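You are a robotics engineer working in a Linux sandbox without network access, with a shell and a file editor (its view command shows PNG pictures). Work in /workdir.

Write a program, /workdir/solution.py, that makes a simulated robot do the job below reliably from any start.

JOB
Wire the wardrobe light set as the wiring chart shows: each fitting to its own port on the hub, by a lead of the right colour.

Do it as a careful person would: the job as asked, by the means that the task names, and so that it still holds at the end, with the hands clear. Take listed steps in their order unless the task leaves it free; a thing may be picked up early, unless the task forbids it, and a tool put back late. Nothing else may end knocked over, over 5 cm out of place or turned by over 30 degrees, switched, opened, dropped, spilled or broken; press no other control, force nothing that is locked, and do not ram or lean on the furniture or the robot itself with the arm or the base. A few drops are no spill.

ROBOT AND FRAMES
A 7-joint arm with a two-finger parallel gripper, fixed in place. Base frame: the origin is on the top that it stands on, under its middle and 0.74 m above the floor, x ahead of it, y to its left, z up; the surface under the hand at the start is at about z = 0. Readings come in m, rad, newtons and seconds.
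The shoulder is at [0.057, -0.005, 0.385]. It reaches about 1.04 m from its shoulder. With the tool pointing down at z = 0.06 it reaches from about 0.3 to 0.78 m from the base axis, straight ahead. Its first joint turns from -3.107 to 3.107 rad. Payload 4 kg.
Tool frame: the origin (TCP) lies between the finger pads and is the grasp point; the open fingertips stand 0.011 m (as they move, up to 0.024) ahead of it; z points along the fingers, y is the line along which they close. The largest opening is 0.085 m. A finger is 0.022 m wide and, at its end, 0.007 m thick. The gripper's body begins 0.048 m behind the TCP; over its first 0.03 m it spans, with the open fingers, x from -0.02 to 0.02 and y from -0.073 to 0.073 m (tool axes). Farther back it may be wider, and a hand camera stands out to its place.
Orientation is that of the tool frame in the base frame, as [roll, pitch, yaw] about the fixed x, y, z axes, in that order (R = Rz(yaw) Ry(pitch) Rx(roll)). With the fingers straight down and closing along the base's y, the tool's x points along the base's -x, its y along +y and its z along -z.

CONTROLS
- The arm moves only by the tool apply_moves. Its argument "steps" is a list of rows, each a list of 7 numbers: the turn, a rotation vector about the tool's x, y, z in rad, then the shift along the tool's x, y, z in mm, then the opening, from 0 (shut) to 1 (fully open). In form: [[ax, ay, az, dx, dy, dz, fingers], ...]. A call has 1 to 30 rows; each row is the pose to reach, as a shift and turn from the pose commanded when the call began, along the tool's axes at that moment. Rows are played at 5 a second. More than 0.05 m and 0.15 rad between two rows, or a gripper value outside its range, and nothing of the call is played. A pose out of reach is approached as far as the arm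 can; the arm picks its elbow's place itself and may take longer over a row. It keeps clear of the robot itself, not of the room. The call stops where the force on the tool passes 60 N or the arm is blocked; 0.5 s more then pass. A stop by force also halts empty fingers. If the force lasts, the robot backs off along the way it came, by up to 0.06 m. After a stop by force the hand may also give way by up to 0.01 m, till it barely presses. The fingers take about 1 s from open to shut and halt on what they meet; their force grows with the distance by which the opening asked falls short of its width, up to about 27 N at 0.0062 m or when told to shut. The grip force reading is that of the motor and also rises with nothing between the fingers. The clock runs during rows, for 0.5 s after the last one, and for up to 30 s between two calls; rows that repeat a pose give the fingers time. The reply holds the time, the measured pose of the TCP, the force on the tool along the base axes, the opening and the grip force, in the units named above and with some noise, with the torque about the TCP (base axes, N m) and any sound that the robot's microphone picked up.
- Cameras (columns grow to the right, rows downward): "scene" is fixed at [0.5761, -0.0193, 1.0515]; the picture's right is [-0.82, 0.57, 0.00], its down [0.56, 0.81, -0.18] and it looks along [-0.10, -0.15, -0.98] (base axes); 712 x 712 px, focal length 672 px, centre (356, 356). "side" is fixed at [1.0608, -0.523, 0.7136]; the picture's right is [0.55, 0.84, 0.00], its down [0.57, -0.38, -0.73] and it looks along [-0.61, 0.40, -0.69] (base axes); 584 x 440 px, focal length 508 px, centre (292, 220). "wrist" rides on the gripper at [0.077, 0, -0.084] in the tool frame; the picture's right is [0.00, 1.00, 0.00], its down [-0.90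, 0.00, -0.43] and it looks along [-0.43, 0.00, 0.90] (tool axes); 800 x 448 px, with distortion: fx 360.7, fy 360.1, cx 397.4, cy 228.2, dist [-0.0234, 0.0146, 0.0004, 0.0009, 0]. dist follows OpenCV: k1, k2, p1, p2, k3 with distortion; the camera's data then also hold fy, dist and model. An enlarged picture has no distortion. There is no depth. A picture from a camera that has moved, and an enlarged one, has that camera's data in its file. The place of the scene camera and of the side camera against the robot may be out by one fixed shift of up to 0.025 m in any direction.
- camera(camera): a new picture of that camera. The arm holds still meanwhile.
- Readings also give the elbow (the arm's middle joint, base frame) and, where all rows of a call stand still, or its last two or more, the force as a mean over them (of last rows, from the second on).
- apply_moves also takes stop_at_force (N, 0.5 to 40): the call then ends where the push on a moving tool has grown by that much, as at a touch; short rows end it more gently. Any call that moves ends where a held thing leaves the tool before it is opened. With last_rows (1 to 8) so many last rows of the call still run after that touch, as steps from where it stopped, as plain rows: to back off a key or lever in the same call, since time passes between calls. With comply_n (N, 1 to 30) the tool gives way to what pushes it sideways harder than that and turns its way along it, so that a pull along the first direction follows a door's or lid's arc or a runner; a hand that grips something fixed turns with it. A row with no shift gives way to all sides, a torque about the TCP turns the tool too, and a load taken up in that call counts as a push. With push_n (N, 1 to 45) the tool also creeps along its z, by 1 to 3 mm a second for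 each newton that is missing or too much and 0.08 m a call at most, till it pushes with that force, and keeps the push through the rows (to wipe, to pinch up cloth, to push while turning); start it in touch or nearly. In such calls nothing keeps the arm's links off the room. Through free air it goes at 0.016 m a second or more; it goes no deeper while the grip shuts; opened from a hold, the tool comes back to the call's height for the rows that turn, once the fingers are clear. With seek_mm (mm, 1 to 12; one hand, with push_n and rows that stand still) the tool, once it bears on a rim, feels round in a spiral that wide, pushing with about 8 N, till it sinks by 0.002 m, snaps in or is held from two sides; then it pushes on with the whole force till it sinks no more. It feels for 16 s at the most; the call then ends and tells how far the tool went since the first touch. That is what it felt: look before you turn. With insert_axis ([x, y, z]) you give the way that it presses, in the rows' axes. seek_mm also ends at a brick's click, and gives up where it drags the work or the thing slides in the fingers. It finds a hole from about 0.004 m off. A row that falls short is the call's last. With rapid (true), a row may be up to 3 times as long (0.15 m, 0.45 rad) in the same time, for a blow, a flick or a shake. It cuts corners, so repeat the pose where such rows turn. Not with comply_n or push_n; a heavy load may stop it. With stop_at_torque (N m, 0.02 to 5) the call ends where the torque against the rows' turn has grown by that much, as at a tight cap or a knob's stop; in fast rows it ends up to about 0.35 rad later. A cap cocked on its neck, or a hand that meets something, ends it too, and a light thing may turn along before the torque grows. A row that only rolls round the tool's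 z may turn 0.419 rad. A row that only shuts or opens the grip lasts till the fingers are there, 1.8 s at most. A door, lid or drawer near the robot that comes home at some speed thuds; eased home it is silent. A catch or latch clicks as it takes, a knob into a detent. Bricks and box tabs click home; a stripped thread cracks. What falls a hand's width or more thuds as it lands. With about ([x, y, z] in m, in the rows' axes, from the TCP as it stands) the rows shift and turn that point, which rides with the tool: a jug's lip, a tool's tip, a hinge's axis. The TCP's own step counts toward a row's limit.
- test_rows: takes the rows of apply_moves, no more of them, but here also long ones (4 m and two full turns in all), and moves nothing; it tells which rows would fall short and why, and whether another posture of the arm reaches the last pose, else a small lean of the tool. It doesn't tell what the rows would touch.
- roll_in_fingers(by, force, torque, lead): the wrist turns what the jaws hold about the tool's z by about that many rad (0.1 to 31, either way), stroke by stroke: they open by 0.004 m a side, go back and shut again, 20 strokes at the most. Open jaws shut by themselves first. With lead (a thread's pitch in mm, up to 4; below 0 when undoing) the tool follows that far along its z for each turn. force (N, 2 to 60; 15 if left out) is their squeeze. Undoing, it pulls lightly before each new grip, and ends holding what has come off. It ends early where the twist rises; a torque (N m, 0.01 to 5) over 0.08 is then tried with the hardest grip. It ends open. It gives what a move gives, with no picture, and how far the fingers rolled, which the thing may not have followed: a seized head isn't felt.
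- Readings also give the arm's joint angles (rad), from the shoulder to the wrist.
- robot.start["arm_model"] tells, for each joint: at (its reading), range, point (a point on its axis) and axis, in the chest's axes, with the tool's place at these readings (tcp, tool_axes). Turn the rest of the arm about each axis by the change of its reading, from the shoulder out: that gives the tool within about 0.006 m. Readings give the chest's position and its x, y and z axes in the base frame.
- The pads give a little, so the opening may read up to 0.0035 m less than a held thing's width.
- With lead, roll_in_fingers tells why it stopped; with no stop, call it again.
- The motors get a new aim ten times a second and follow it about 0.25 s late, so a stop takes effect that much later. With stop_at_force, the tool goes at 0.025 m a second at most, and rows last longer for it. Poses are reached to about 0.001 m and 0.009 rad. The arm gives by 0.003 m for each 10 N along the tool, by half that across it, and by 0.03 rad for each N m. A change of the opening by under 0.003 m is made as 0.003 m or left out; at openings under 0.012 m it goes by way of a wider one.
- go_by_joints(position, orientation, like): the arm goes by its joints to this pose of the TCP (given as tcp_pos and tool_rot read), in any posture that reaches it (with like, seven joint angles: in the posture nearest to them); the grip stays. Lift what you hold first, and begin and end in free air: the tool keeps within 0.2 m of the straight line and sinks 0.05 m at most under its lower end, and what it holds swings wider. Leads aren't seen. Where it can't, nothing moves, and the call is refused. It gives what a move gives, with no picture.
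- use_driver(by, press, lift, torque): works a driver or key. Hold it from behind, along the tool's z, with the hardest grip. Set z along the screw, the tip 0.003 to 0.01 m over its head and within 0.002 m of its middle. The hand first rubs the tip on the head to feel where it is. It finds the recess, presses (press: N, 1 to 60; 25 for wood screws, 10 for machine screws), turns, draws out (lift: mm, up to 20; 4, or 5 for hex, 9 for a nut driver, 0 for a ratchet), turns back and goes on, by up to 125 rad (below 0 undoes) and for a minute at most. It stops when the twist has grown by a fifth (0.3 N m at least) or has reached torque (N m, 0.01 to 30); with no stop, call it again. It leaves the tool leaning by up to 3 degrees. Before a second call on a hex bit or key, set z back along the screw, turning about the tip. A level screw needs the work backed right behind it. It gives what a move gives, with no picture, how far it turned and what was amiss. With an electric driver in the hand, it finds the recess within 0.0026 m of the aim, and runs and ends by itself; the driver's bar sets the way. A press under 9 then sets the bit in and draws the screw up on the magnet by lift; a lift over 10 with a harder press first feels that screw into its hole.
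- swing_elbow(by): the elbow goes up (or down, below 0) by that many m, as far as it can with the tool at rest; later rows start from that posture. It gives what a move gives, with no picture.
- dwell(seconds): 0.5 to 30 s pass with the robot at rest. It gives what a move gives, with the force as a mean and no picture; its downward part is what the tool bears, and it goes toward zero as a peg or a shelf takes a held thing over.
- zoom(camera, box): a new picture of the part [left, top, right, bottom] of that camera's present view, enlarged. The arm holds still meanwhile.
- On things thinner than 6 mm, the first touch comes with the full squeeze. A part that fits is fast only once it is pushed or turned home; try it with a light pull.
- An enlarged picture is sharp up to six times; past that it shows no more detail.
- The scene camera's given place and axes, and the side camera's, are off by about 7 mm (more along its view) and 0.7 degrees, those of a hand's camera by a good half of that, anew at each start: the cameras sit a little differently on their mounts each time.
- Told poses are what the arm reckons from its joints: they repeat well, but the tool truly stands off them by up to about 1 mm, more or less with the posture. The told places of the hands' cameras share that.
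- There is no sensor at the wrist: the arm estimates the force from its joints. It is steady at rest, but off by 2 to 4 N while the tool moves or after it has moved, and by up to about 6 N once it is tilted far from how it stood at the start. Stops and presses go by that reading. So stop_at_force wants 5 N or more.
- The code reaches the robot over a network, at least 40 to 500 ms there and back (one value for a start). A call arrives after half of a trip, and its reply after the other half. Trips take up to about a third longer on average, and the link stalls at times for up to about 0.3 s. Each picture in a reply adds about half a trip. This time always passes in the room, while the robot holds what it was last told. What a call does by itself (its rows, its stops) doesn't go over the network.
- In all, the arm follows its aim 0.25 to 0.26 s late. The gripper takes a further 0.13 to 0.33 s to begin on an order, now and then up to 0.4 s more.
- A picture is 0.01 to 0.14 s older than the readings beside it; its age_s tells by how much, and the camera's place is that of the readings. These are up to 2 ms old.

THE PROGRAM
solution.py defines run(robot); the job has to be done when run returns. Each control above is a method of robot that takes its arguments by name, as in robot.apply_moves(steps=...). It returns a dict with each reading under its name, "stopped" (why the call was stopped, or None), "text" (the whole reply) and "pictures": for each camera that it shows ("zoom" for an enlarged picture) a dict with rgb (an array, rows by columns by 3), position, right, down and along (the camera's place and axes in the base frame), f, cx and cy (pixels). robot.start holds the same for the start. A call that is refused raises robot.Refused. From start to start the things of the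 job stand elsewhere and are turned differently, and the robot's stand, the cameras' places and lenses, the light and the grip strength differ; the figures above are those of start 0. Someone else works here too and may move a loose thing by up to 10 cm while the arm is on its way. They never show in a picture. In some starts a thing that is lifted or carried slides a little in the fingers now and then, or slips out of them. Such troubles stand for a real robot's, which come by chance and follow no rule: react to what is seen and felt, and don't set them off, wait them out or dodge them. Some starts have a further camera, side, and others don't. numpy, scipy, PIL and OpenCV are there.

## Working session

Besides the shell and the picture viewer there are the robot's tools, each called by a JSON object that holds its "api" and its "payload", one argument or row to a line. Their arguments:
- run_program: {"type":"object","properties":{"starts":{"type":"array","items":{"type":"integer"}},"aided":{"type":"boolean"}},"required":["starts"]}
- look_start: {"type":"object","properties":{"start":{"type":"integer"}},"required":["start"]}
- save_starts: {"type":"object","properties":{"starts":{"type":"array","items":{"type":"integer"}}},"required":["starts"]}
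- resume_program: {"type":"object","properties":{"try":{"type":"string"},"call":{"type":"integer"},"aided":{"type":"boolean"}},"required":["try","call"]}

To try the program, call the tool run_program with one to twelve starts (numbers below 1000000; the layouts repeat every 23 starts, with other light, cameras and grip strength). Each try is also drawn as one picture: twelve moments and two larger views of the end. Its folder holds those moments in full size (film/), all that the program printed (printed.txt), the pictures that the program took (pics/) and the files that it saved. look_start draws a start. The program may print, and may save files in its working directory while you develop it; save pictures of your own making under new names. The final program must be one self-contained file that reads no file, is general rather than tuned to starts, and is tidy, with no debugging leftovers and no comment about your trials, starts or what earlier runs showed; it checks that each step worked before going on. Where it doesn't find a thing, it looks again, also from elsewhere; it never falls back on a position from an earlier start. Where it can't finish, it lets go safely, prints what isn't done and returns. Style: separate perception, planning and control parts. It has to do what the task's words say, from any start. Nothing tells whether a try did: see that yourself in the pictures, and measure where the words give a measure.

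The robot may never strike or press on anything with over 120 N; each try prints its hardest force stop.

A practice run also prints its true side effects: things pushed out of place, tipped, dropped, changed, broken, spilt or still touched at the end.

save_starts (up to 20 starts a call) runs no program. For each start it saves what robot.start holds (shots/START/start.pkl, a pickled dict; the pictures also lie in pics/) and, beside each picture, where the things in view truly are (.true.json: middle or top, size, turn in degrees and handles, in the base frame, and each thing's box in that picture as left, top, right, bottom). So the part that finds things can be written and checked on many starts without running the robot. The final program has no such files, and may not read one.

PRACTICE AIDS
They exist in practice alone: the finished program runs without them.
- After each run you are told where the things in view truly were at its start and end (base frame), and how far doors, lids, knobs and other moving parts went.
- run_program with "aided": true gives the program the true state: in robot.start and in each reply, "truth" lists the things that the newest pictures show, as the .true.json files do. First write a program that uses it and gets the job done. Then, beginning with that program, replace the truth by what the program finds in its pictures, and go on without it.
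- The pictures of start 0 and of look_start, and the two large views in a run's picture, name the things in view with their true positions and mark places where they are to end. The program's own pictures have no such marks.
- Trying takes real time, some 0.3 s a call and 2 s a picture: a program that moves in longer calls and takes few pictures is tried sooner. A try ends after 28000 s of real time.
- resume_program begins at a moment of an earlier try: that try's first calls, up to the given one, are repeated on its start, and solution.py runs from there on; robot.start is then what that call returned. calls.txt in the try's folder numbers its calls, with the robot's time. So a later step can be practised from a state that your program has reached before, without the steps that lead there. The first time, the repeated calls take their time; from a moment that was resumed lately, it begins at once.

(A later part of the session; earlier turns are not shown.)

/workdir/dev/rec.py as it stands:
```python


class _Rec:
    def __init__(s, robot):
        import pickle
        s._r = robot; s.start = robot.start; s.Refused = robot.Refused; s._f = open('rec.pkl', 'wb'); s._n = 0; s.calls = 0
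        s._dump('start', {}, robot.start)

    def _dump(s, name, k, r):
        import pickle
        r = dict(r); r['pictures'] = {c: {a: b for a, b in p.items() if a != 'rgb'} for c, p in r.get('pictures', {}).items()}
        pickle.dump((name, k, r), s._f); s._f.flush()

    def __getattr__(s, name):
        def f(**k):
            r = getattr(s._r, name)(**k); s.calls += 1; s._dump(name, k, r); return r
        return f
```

{"api": "run_program", "payload": {
  "starts": [2,4,6,7,8,9,10,11,14,15,16,17]
}}

```text
start 2: the program ran to its end; ended at 1275 s after 638 calls; force stops 1, the hardest at 64 N; side effects: none; picture: runs/015_start2/film.png
truly, at the start (base frame, m): blue lead middle [0.828, 0.213, 0.002]; blue plug middle [0.902, 0.13, 0.006], turned -150.0 degrees; blue plug middle [0.864, 0.107, 0.006], turned -150.0 degrees; white lead middle [0.755, 0.415, 0.002]; white plug middle [0.8, 0.314, 0.006], turned -167.0 degrees; white plug middle [0.757, 0.304, 0.006], turned -167.0 degrees; red lead middle [0.64, 0.419, 0.002]; red plug middle [0.648, 0.308, 0.006], turned 172.0 degrees; red plug middle [0.604, 0.313, 0.006], turned 172.0 degrees; white lead middle [0.393, 0.435, 0.002]; white plug middle [0.44, 0.335, 0.006], turned -166.0 degrees; white plug middle [0.398, 0.324, 0.006], turned -166.0 degrees; blue lead middle [0.306, 0.351, 0.002]; blue plug middle [0.295, 0.24, 0.006], turned 163.0 degrees; blue plug middle [0.253, 0.252, 0.006], turned 163.0 degrees; white lead middle [0.036, 0.391, 0.002]
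truly, at the end (base frame, m): blue lead middle [0.82, 0.209, 0.002]; blue plug middle [0.905, 0.123, 0.006], turned -144.0 degrees; blue plug middle [0.856, 0.115, 0.006], turned -137.0 degrees; white lead middle [0.755, 0.415, 0.002]; white plug middle [0.8, 0.314, 0.006], turned -167.0 degrees; white plug middle [0.757, 0.304, 0.006], turned -167.0 degrees; red lead middle [0.25, 0.563, 0.004]; red plug middle [0.078, 0.538, 0.006], turned -76.0 degrees; red plug middle [0.374, 0.456, 0.006], turned 27.0 degrees; white lead middle [0.574, 0.297, 0.03]; white plug middle [0.63, 0.164, 0.076], turned -180.0 degrees; white plug middle [0.473, 0.254, 0.032], turned -180.0 degrees; blue lead middle [0.397, 0.297, 0.029]; blue plug middle [0.508, 0.254, 0.031], turned 178.0 degrees; blue plug middle [0.34, 0.163, 0.075], turned 179.0 degrees; white lead middle [0.328, 0.295, 0.03]
Setback: the hand did not arrive (stopped in row 6: the force on the tool passed its limit at 64 N (the readings are from after the stop); the commanded pose is now the measured one).
Setback: the hand did not arrive (out of reach).
Setback: the fingers shut to 2.1 mm.
Setback: the fingers shut to 1.6 mm.
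Setback: the fingers shut to 1.6 mm.
Setback: the fingers shut to 1.6 mm.
Setback: no lead that is needed can be reached.
Setback: the fingers shut to 1.6 mm.
Setback: the fingers shut to 2.1 mm.
Setback: the fingers shut to 1.6 mm.
Not done: LEFT DOOR to A (blue).
Not done: DRIVER to IN (red).
Not done: DRAWER to 3 (white).

start 4: the program ran to its end; ended at 988 s after 579 calls; force stops 0; side effects: none; picture: runs/015_start4/film.png
truly, at the start (base frame, m): blue lead middle [0.559, 0.111, 0.002]; blue plug middle [0.671, 0.111, 0.006], turned -102.0 degrees; blue plug middle [0.662, 0.068, 0.006], turned -102.0 degrees; white lead middle [0.475, 0.118, 0.003]; white plug middle [0.562, 0.05, 0.006], turned -135.0 degrees; white plug middle [0.531, 0.021, 0.006], turned -140.0 degrees; red lead middle [0.328, 0.123, 0.002]; red plug middle [0.408, 0.045, 0.006], turned -146.0 degrees; red plug middle [0.371, 0.02, 0.006], turned -146.0 degrees; white lead middle [0.031, -0.222, 0.003]; white plug middle [0.142, -0.212, 0.006], turned -97.0 degrees; white plug middle [0.135, -0.257, 0.006], turned -97.0 degrees; blue lead middle [0.074, -0.266, 0.002]; blue plug middle [0.166, -0.331, 0.006], turned -137.0 degrees; blue plug middle [0.133, -0.36, 0.006], turned -135.0 degrees; white lead middle [0.058, -0.436, 0.002]
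truly, at the end (base frame, m): blue lead middle [0.383, 0.012, 0.037]; blue plug middle [0.531, -0.015, 0.076], turned 44.0 degrees; blue plug middle [0.345, -0.074, 0.032], turned -135.0 degrees; white lead middle [0.21, -0.183, 0.044]; white plug middle [0.273, -0.147, 0.032], turned -135.0 degrees; white plug middle [0.211, -0.335, 0.076], turned -136.0 degrees; red lead middle [0.296, -0.06, 0.04]; red plug middle [0.401, -0.146, 0.075], turned 45.0 degrees; red plug middle [0.368, -0.05, 0.032], turned 45.0 degrees; white lead middle [0.349, -0.032, 0.031]; white plug middle [0.297, -0.123, 0.032], turned -136.0 degrees; white plug middle [0.471, -0.075, 0.075], turned -135.0 degrees; blue lead middle [0.222, -0.14, 0.03]; blue plug middle [0.321, -0.099, 0.032], turned -135.0 degrees; blue plug middle [0.266, -0.28, 0.075], turned 46.0 degrees; white lead middle [0.204, -0.171, 0.032]
Setback: the arm has no way on from here.
Setback: the fingers shut to 0.3 mm.
Done: every fitting is wired to its port.

start 6: the program ran to its end; ended at 1204 s after 686 calls; force stops 0; side effects: none; picture: runs/015_start6/film.png
truly, at the start (base frame, m): blue lead middle [0.824, -0.375, 0.002]; blue plug middle [0.778, -0.477, 0.006], turned 144.0 degrees; blue plug middle [0.742, -0.451, 0.006], turned 144.0 degrees; white lead middle [0.818, -0.285, 0.003]; white plug middle [0.748, -0.372, 0.006], turned 131.0 degrees; white plug middle [0.722, -0.339, 0.006], turned 133.0 degrees; red lead middle [0.741, -0.287, 0.003]; red plug middle [0.651, -0.354, 0.005], turned 118.0 degrees; red plug middle [0.633, -0.313, 0.006], turned 115.0 degrees; white lead middle [0.609, -0.005, 0.002]; white plug middle [0.548, -0.097, 0.006], turned 135.0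 degrees; white plug middle [0.517, -0.066, 0.006], turned 135.0 degrees; blue lead middle [0.374, 0.081, 0.002]; blue plug middle [0.335, -0.024, 0.006], turned 148.0 degrees; blue plug middle [0.298, 0.0, 0.006], turned 148.0 degrees; white lead middle [0.425, 0.184, 0.002]
truly, at the end (base frame, m): blue lead middle [0.649, -0.253, 0.041]; blue plug middle [0.562, -0.203, 0.032], turned 135.0 degrees; blue plug middle [0.621, -0.39, 0.076], turned -46.0 degrees; white lead middle [0.529, -0.116, 0.036]; white plug middle [0.466, -0.107, 0.032], turned -45.0 degrees; white plug middle [0.416, -0.185, 0.075], turned -46.0 degrees; red lead middle [0.556, -0.163, 0.047]; red plug middle [0.586, -0.227, 0.032], turned -45.0 degrees; red plug middle [0.49, -0.259, 0.075], turned -34.0 degrees; white lead middle [0.617, -0.197, 0.028]; white plug middle [0.561, -0.33, 0.076], turned 135.0 degrees; white plug middle [0.514, -0.155, 0.032], turned 135.0 degrees; blue lead middle [0.483, -0.087, 0.031]; blue plug middle [0.356, -0.125, 0.075], turned 135.0 degrees; blue plug middle [0.538, -0.179, 0.032], turned 136.0 degrees; white lead middle [0.444, -0.04, 0.03]
Setback: the fingers shut to 0.8 mm.
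Setback: no lead that is needed can be reached.
Setback: the fingers shut to 1.9 mm.
Setback: no lead that is needed can be reached.
Done: every fitting is wired to its port.

start 7: the program ran to its end; ended at 1184 s after 650 calls; force stops 0; side effects: none; picture: runs/015_start7/film.png
truly, at the start (base frame, m): blue lead middle [0.101, 0.701, 0.003]; blue plug middle [0.213, 0.718, 0.006], turned -93.0 degrees; blue plug middle [0.207, 0.671, 0.006], turned -93.0 degrees; white lead middle [0.216, 0.675, 0.002]; white plug middle [0.308, 0.737, 0.006], turned -67.0 degrees; white plug middle [0.325, 0.696, 0.006], turned -67.0 degrees; red lead middle [0.094, 0.588, 0.002]; red plug middle [0.204, 0.605, 0.006], turned -93.0 degrees; red plug middle [0.202, 0.561, 0.006], turned -93.0 degrees; white lead middle [0.132, 0.342, 0.002]; white plug middle [0.241, 0.36, 0.006], turned -92.0 degrees; white plug middle [0.24, 0.316, 0.006], turned -92.0 degrees; blue lead middle [0.168, 0.155, 0.002]; blue plug middle [0.271, 0.197, 0.006], turned -79.0 degrees; blue plug middle [0.279, 0.154, 0.006], turned -79.0 degrees; white lead middle [0.221, 0.047, 0.002]
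truly, at the end (base frame, m): blue lead middle [0.265, 0.345, 0.038]; blue plug middle [0.387, 0.29, 0.075], turned 89.0 degrees; blue plug middle [0.296, 0.457, 0.032], turned -90.0 degrees; white lead middle [0.261, 0.273, 0.035]; white plug middle [0.387, 0.212, 0.075], turned 90.0 degrees; white plug middle [0.296, 0.389, 0.032], turned -89.0 degrees; red lead middle [0.268, 0.449, 0.046]; red plug middle [0.387, 0.48, 0.076], turned 89.0 degrees; red plug middle [0.297, 0.525, 0.032], turned -90.0 degrees; white lead middle [0.254, 0.51, 0.03]; white plug middle [0.296, 0.423, 0.032], turned -90.0 degrees; white plug middle [0.386, 0.58, 0.076], turned -90.0 degrees; blue lead middle [0.257, 0.591, 0.03]; blue plug middle [0.297, 0.491, 0.032], turned -90.0 degrees; blue plug middle [0.386, 0.665, 0.076], turned -90.0 degrees; white lead middle [0.254, 0.335, 0.038]
Setback: the fingers shut to 1.5 mm.
Setback: the fingers shut to 2.0 mm.
Setback: the fingers shut to 0.8 mm.
Setback: the fingers shut to 1.3 mm.
Done: every fitting is wired to its port.

start 8: the program ran to its end; ended at 849 s after 502 calls; force stops 0; side effects: none; picture: runs/015_start8/film.png
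truly, at the start (base frame, m): blue lead middle [0.629, 0.179, 0.002]; blue plug middle [0.697, 0.09, 0.006], turned -154.0 degrees; blue plug middle [0.657, 0.071, 0.006], turned -154.0 degrees; white lead middle [0.373, 0.128, 0.003]; white plug middle [0.482, 0.12, 0.005], turned -108.0 degrees; white plug middle [0.473, 0.076, 0.005], turned -108.0 degrees; red lead middle [0.331, 0.088, 0.003]; red plug middle [0.386, -0.015, 0.005], turned -158.0 degrees; red plug middle [0.342, -0.017, 0.006], turned -162.0 degrees; white lead middle [0.105, -0.228, 0.003]; white plug middle [0.214, -0.252, 0.005], turned -112.0 degrees; white plug middle [0.195, -0.291, 0.006], turned -114.0 degrees; blue lead middle [0.048, -0.253, 0.003]; blue plug middle [0.125, -0.327, 0.006], turned -147.0 degrees; blue plug middle [0.103, -0.352, 0.006], turned -141.0 degrees; white lead middle [-0.077, -0.346, 0.002]
truly, at the end (base frame, m): blue lead middle [0.391, 0.033, 0.041]; blue plug middle [0.345, -0.075, 0.032], turned -135.0 degrees; blue plug middle [0.531, -0.015, 0.075], turned 45.0 degrees; white lead middle [0.338, -0.021, 0.027]; white plug middle [0.471, -0.075, 0.075], turned -135.0 degrees; white plug middle [0.296, -0.122, 0.033], turned -135.0 degrees; red lead middle [0.355, -0.019, 0.036]; red plug middle [0.369, -0.051, 0.032], turned -135.0 degrees; red plug middle [0.401, -0.146, 0.075], turned -135.0 degrees; white lead middle [0.174, -0.189, 0.03]; white plug middle [0.273, -0.147, 0.032], turned -135.0 degrees; white plug middle [0.211, -0.335, 0.075], turned 45.0 degrees; blue lead middle [0.226, -0.132, 0.029]; blue plug middle [0.266, -0.28, 0.076], turned -135.0 degrees; blue plug middle [0.321, -0.099, 0.032], turned -135.0 degrees; white lead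 middle [0.205, -0.159, 0.04]
Done: every fitting is wired to its port.

start 9: the program ran to its end; ended at 1265 s after 732 calls; force stops 1, the hardest at 89 N; side effects: none; picture: runs/015_start9/film.png
truly, at the start (base frame, m): blue lead middle [0.343, 0.772, 0.002]; blue plug middle [0.453, 0.789, 0.006], turned -93.0 degrees; blue plug middle [0.451, 0.745, 0.006], turned -93.0 degrees; white lead middle [0.254, 0.718, 0.002]; white plug middle [0.364, 0.731, 0.006], turned -95.0 degrees; white plug middle [0.36, 0.687, 0.006], turned -95.0 degrees; red lead middle [0.125, 0.543, 0.002]; red plug middle [0.208, 0.618, 0.006], turned -59.0 degrees; red plug middle [0.23, 0.58, 0.006], turned -59.0 degrees; white lead middle [0.166, 0.263, 0.003]; white plug middle [0.277, 0.261, 0.005], turned -102.0 degrees; white plug middle [0.267, 0.218, 0.005], turned -102.0 degrees; blue lead middle [0.247, 0.277, 0.002]; blue plug middle [0.358, 0.287, 0.006], turned -96.0 degrees; blue plug middle [0.353, 0.243, 0.006], turned -96.0 degrees; white lead middle [0.39, 0.001, 0.002]
truly, at the end (base frame, m): blue lead middle [0.256, 0.595, 0.039]; blue plug middle [0.387, 0.665, 0.076], turned -92.0 degrees; blue plug middle [0.297, 0.491, 0.032], turned -92.0 degrees; white lead middle [0.254, 0.39, 0.046]; white plug middle [0.297, 0.355, 0.032], turned -90.0 degrees; white plug middle [0.387, 0.375, 0.075], turned -89.0 degrees; red lead middle [0.255, 0.508, 0.046]; red plug middle [0.387, 0.48, 0.075], turned 90.0 degrees; red plug middle [0.297, 0.525, 0.033], turned 90.0 degrees; white lead middle [0.255, 0.51, 0.035]; white plug middle [0.387, 0.58, 0.075], turned 90.0 degrees; white plug middle [0.297, 0.423, 0.032], turned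 -91.0 degrees; blue lead middle [0.265, 0.35, 0.041]; blue plug middle [0.386, 0.29, 0.076], turned 89.0 degrees; blue plug middle [0.295, 0.457, 0.032], turned -89.0 degrees; white lead middle [0.255, 0.278, 0.029]
Setback: the hand did not arrive (stopped in row 7: the held thing left the tool; the commanded pose is now the measured one).
Setback: the hand did not arrive (stopped in row 8: the force on the tool passed its limit at 89 N (the readings are from after the stop); the commanded pose is now the measured one).
Setback: the fingers shut to 2.0 mm.
Done: every fitting is wired to its port.

start 10: the program ran to its end; ended at 1120 s after 625 calls; force stops 0; side effects: none; picture: runs/015_start10/film.png
truly, at the start (base frame, m): blue lead middle [0.758, -0.478, 0.002]; blue plug middle [0.67, -0.547, 0.006], turned 117.0 degrees; blue plug middle [0.65, -0.508, 0.006], turned 117.0 degrees; white lead middle [0.79, -0.281, 0.002]; white plug middle [0.716, -0.364, 0.006], turned 127.0 degrees; white plug middle [0.69, -0.329, 0.006], turned 127.0 degrees; red lead middle [0.69, -0.143, 0.002]; red plug middle [0.589, -0.191, 0.006], turned 104.0 degrees; red plug middle [0.578, -0.148, 0.006], turned 104.0 degrees; white lead middle [0.421, 0.105, 0.002]; white plug middle [0.399, -0.003, 0.006], turned 158.0 degrees; white plug middle [0.359, 0.013, 0.006], turned 158.0 degrees; blue lead middle [0.31, 0.144, 0.002]; blue plug middle [0.296, 0.033, 0.006], turned 161.0 degrees; blue plug middle [0.255, 0.047, 0.006], turned 162.0 degrees; white lead middle [0.344, 0.215, 0.003]
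truly, at the end (base frame, m): blue lead middle [0.408, -0.107, 0.036]; blue plug middle [0.285, -0.125, 0.075], turned -46.0 degrees; blue plug middle [0.467, -0.179, 0.032], turned -44.0 degrees; white lead middle [0.371, -0.033, 0.03]; white plug middle [0.23, -0.07, 0.076], turned 135.0 degrees; white plug middle [0.419, -0.131, 0.032], turned 135.0 degrees; red lead middle [0.493, -0.155, 0.037]; red plug middle [0.419, -0.259, 0.075], turned -45.0 degrees; red plug middle [0.515, -0.227, 0.032], turned 135.0 degrees; white lead middle [0.537, -0.206, 0.035]; white plug middle [0.444, -0.155, 0.033], turned 134.0 degrees; white plug middle [0.49, -0.33, 0.075], turned 135.0 degrees; blue lead middle [0.566, -0.242, 0.054]; blue plug middle [0.55, -0.39, 0.075], turned -48.0 degrees; blue plug middle [0.491, -0.204, 0.032], turned 135.0 degrees; white lead middle [0.453, -0.097, 0.043]
Setback: no lead that is needed can be reached.
Setback: no lead that is needed can be reached.
Setback: no lead that is needed can be reached.
Setback: no lead that is needed can be reached.
Setback: no lead that is needed can be reached.
Setback: no lead that is needed can be reached.
Done: every fitting is wired to its port.

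start 11: the program ran to its end; ended at 1229 s after 672 calls; force stops 0; side effects: none; picture: runs/015_start11/film.png
truly, at the start (base frame, m): blue lead middle [0.113, 0.738, 0.002]; blue plug middle [0.196, 0.812, 0.006], turned -60.0 degrees; blue plug middle [0.218, 0.774, 0.006], turned -60.0 degrees; white lead middle [0.209, 0.744, 0.004]; white plug middle [0.323, 0.747, 0.006], turned -120.0 degrees; white plug middle [0.302, 0.709, 0.006], turned -120.0 degrees; red lead middle [0.211, 0.586, 0.002]; red plug middle [0.298, 0.655, 0.006], turned -63.0 degrees; red plug middle [0.318, 0.616, 0.006], turned -63.0 degrees; white lead middle [0.146, 0.267, 0.002]; white plug middle [0.254, 0.294, 0.006], turned -87.0 degrees; white plug middle [0.256, 0.25, 0.006], turned -87.0 degrees; blue lead middle [0.156, 0.194, 0.003]; blue plug middle [0.268, 0.195, 0.006], turned -100.0 degrees; blue plug middle [0.255, 0.143, 0.006], turned -105.0 degrees; white lead middle [0.242, 0.156, 0.002]
truly, at the end (base frame, m): blue lead middle [0.27, 0.349, 0.039]; blue plug middle [0.297, 0.457, 0.032], turned 91.0 degrees; blue plug middle [0.387, 0.29, 0.076], turned -90.0 degrees; white lead middle [0.27, 0.412, 0.054]; white plug middle [0.387, 0.375, 0.076], turned 90.0 degrees; white plug middle [0.297, 0.355, 0.032], turned 89.0 degrees; red lead middle [0.273, 0.453, 0.046]; red plug middle [0.387, 0.48, 0.075], turned 89.0 degrees; red plug middle [0.297, 0.525, 0.032], turned -90.0 degrees; white lead middle [0.261, 0.517, 0.033]; white plug middle [0.296, 0.423, 0.032], turned -90.0 degrees; white plug middle [0.386, 0.58, 0.074], turned -90.0 degrees; blue lead middle [0.263, 0.591, 0.029]; blue plug middle [0.296, 0.491,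 0.032], turned -90.0 degrees; blue plug middle [0.387, 0.665, 0.076], turned -90.0 degrees; white lead middle [0.255, 0.279, 0.029]
Setback: the fingers shut to 1.9 mm.
Setback: the fingers shut to 1.9 mm.
Setback: the hand did not arrive (stopped in row 18: the held thing left the tool; the commanded pose is now the measured one).
Done: every fitting is wired to its port.

start 14: the program ran to its end; ended at 1259 s after 593 calls; force stops 0; side effects: none; picture: runs/015_start14/film.png
truly, at the start (base frame, m): blue lead middle [0.258, -0.191, 0.002]; blue plug middle [0.16, -0.138, 0.006], turned 50.0 degrees; blue plug middle [0.189, -0.104, 0.006], turned 50.0 degrees; white lead middle [0.434, -0.154, 0.003]; white plug middle [0.336, -0.101, 0.006], turned 50.0 degrees; white plug middle [0.365, -0.066, 0.006], turned 50.0 degrees; red lead middle [0.332, -0.099, 0.002]; red plug middle [0.261, -0.013, 0.006], turned 28.0 degrees; red plug middle [0.3, 0.008, 0.006], turned 28.0 degrees; white lead middle [0.628, 0.142, 0.002]; white plug middle [0.593, 0.247, 0.006], turned 7.0 degrees; white plug middle [0.636, 0.253, 0.006], turned 7.0 degrees; blue lead middle [0.706, 0.27, 0.002]; blue plug middle [0.626, 0.348, 0.006], turned 40.0 degrees; blue plug middle [0.657, 0.368, 0.006], turned 36.0 degrees; white lead middle [0.786, 0.255, 0.002]
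truly, at the end (base frame, m): blue lead middle [0.385, -0.034, 0.032]; blue plug middle [0.247, 0.015, 0.076], turned 45.0 degrees; blue plug middle [0.433, 0.075, 0.032], turned 45.0 degrees; white lead middle [0.59, 0.186, 0.027]; white plug middle [0.567, 0.335, 0.075], turned 45.0 degrees; white plug middle [0.505, 0.147, 0.032], turned 45.0 degrees; red lead middle [0.474, 0.08, 0.038]; red plug middle [0.377, 0.146, 0.075], turned 46.0 degrees; red plug middle [0.409, 0.051, 0.032], turned 45.0 degrees; white lead middle [0.437, 0.019, 0.027]; white plug middle [0.307, 0.075, 0.075], turned 45.0 degrees; white plug middle [0.481, 0.123, 0.032], turned 44.0 degrees; blue lead middle [0.563, 0.144, 0.029]; blue plug middle [0.457, 0.099, 0.032], turned 45.0 degrees; blue plug middle [0.512, 0.28, 0.076], turned 45.0 degrees; white lead middle [0.52, 0.107, 0.036]
Done: every fitting is wired to its port.

start 15: the program ran to its end; ended at 1208 s after 648 calls; force stops 0; side effects: none; picture: runs/015_start15/film.png
truly, at the start (base frame, m): blue lead middle [0.187, 0.467, 0.002]; blue plug middle [0.298, 0.483, 0.006], turned -93.0 degrees; blue plug middle [0.295, 0.439, 0.006], turned -93.0 degrees; white lead middle [0.296, 0.356, 0.002]; white plug middle [0.387, 0.42, 0.006], turned -66.0 degrees; white plug middle [0.405, 0.38, 0.006], turned -66.0 degrees; red lead middle [0.176, 0.28, 0.002]; red plug middle [0.287, 0.273, 0.006], turned -105.0 degrees; red plug middle [0.276, 0.231, 0.006], turned -105.0 degrees; white lead middle [0.201, -0.109, 0.002]; white plug middle [0.306, -0.072, 0.006], turned -82.0 degrees; white plug middle [0.312, -0.115, 0.006], turned -82.0 degrees; blue lead middle [0.211, -0.225, 0.002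]; blue plug middle [0.314, -0.183, 0.006], turned -79.0 degrees; blue plug middle [0.323, -0.226, 0.006], turned -79.0 degrees; white lead middle [0.254, -0.364, 0.002]
truly, at the end (base frame, m): blue lead middle [0.252, 0.01, 0.029]; blue plug middle [0.386, -0.06, 0.076], turned -90.0 degrees; blue plug middle [0.296, 0.107, 0.032], turned -90.0 degrees; white lead middle [0.151, 0.067, 0.007]; white plug middle [0.107, 0.23, 0.006], turned 12.0 degrees; white plug middle [0.297, 0.005, 0.031], turned -90.0 degrees; red lead middle [0.064, 0.419, 0.003]; red plug middle [0.143, 0.493, 0.006], turned -80.0 degrees; red plug middle [0.182, 0.431, 0.006], turned -62.0 degrees; white lead middle [0.257, -0.076, 0.028]; white plug middle [0.296, 0.039, 0.032], turned -90.0 degrees; white plug middle [0.387, -0.138, 0.075], turned -91.0 degrees; blue lead middle [0.266, 0.251, 0.029]; blue plug middle [0.297, 0.141, 0.033], turned -90.0 degrees; blue plug middle [0.386, 0.315, 0.076], turned -90.0 degrees; white lead middle [0.261, 0.171, 0.029]
Setback: no lead that is needed can be reached.
Setback: no lead that is needed can be reached.
Setback: no lead that is needed can be reached.
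Setback: no lead that is needed can be reached.
Setback: no lead that is needed can be reached.
Setback: the fingers shut to 1.9 mm.
Setback: no lead that is needed can be reached.
Setback: no lead that is needed can be reached.
Setback: no lead that is needed can be reached.
Setback: no lead that is needed can be reached.
Not done: DRIVER to IN (red).
Not done: DRAWER to 3 (white).

start 16: the program ran to its end; ended at 1439 s after 654 calls; force stops 0; side effects: none; picture: runs/015_start16/film.png
truly, at the start (base frame, m): blue lead middle [0.322, 0.331, 0.002]; blue plug middle [0.428, 0.365, 0.006], turned -84.0 degrees; blue plug middle [0.433, 0.321, 0.006], turned -84.0 degrees; white lead middle [0.107, 0.263, 0.003]; white plug middle [0.218, 0.294, 0.006], turned -82.0 degrees; white plug middle [0.212, 0.254, 0.006], turned -82.0 degrees; red lead middle [0.184, 0.204, 0.002]; red plug middle [0.292, 0.176, 0.006], turned -116.0 degrees; red plug middle [0.273, 0.136, 0.006], turned -116.0 degrees; white lead middle [0.124, -0.234, 0.003]; white plug middle [0.216, -0.168, 0.005], turned -59.0 degrees; white plug middle [0.227, -0.206, 0.005], turned -61.0 degrees; blue lead middle [0.192, -0.292, 0.003]; blue plug middle [0.299, -0.264, 0.005], turned -86.0 degrees; blue plug middle [0.303, -0.305, 0.005], turned -90.0 degrees; white lead middle [0.126, -0.327, 0.002]
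truly, at the end (base frame, m): blue lead middle [0.259, 0.133, 0.029]; blue plug middle [0.296, 0.041, 0.032], turned -90.0 degrees; blue plug middle [0.386, 0.215, 0.074], turned -90.0 degrees; white lead middle [0.27, -0.169, 0.032]; white plug middle [0.385, -0.238, 0.076], turned -90.0 degrees; white plug middle [0.297, -0.061, 0.032], turned -90.0 degrees; red lead middle [0.256, 0.073, 0.046]; red plug middle [0.296, 0.075, 0.032], turned -90.0 degrees; red plug middle [0.385, 0.03, 0.076], turned -90.0 degrees; white lead middle [0.265, -0.126, 0.045]; white plug middle [0.297, -0.095, 0.032], turned 90.0 degrees; white plug middle [0.387, -0.075, 0.076], turned 91.0 degrees; blue lead middle [0.256, -0.101, 0.027]; blue plug middle [0.386, -0.16, 0.075], turned 90.0 degrees; blue plug middle [0.297, 0.007, 0.032], turned 90.0 degrees; white lead middle [0.269, 0.071, 0.032]
Setback: the pin did not go into the port.
Done: every fitting is wired to its port.

start 17: the program ran to its end; ended at 1032 s after 565 calls; force stops 0; side effects: none; picture: runs/015_start17/film.png
truly, at the start (base frame, m): blue lead middle [0.345, 0.746, 0.002]; blue plug middle [0.416, 0.832, 0.006], turned -51.0 degrees; blue plug middle [0.444, 0.797, 0.006], turned -51.0 degrees; white lead middle [0.146, 0.617, 0.003]; white plug middle [0.254, 0.616, 0.005], turned -101.0 degrees; white plug middle [0.252, 0.582, 0.005], turned -97.0 degrees; red lead middle [0.199, 0.632, 0.002]; red plug middle [0.29, 0.658, 0.006], turned -105.0 degrees; red plug middle [0.323, 0.609, 0.006], turned -87.0 degrees; white lead middle [0.199, 0.271, 0.002]; white plug middle [0.31, 0.266, 0.006], turned -104.0 degrees; white plug middle [0.3, 0.223, 0.006], turned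 -104.0 degrees; blue lead middle [0.198, 0.118, 0.002]; blue plug middle [0.296, 0.172, 0.006], turned -73.0 degrees; blue plug middle [0.309, 0.13, 0.006], turned -73.0 degrees; white lead middle [0.314, 0.038, 0.002]
truly, at the end (base frame, m): blue lead middle [0.266, 0.594, 0.028]; blue plug middle [0.386, 0.665, 0.076], turned 89.0 degrees; blue plug middle [0.296, 0.491, 0.032], turned 90.0 degrees; white lead middle [0.256, 0.514, 0.031]; white plug middle [0.387, 0.58, 0.075], turned 90.0 degrees; white plug middle [0.296, 0.423, 0.032], turned -90.0 degrees; red lead middle [0.264, 0.54, 0.033]; red plug middle [0.387, 0.48, 0.075], turned -90.0 degrees; red plug middle [0.296, 0.525, 0.032], turned -90.0 degrees; white lead middle [0.255, 0.279, 0.029]; white plug middle [0.297, 0.389, 0.032], turned -90.0 degrees; white plug middle [0.386, 0.212, 0.076], turned -90.0 degrees; blue lead middle [0.252, 0.351, 0.03]; blue plug middle [0.296, 0.457, 0.033], turned -89.0 degrees; blue plug middle [0.386, 0.29, 0.075], turned -90.0 degrees; white lead middle [0.253, 0.394, 0.039]
Setback: the fingers shut to 1.9 mm.
Done: every fitting is wired to its port.
```

```bash
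cd /workdir; cat dev/brief.sh; cat dev/build.sh; ls; ls dev; wc -l dev/src/*
```

```text
#!/bin/bash
# anomalies of runs
for d in /workdir/runs/$1*; do echo "== $(basename $d) $(tail -1 $d/log.txt)"; grep -B${2:-1} -E "SETBACK|TAIL|HEARD|STOP|touch|revisit|Trace|Error" $d/log.txt | grep -vE "^--|(begin|finish|fetch) SETBACK the" | cut -c1-${3:-170}; done
#!/bin/bash
# build.sh [final]
cd /workdir/dev
if [ "$1" = final ]; then cat src/*.py > ../solution.py; else cat src/*.py rec.py tail.py $2 > ../solution.py; fi
python -c "import ast;ast.parse(open('/workdir/solution.py').read())" && wc -l ../solution.py
dev
pics
runs
shots
solution.py
start0
view
ba.py
base.py
brief.sh
build.sh
charts.pkl
cloud.npy
e1.py
e2.py
e3.py
e4.py
e5.py
e6.py
e7.py
ed.py
frame.npy
ikfit.py
kfit.py
kits.pkl
lib.py
limit.py
m2.py
maps.py
meas.py
meas2.py
mm.py
montage.py
ports.py
rec.py
src
src_v1
stage1.py
stiff.py
survey.pkl
t10.py
t2.py
t3.py
t4.py
t5.py
t6.py
t7.py
t8.py
t9.py
t_kit.py
tail.py
truths.py
util.py
   168 dev/src/10_base.py
    76 dev/src/20_picture.py
   202 dev/src/30_kit.py
   452 dev/src/40_leads.py
   237 dev/src/50_paths.py
   334 dev/src/60_tasks.py
   136 dev/src/70_control.py
   283 dev/src/80_skills.py
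   188 dev/src/90_job.py
  2076 total
```

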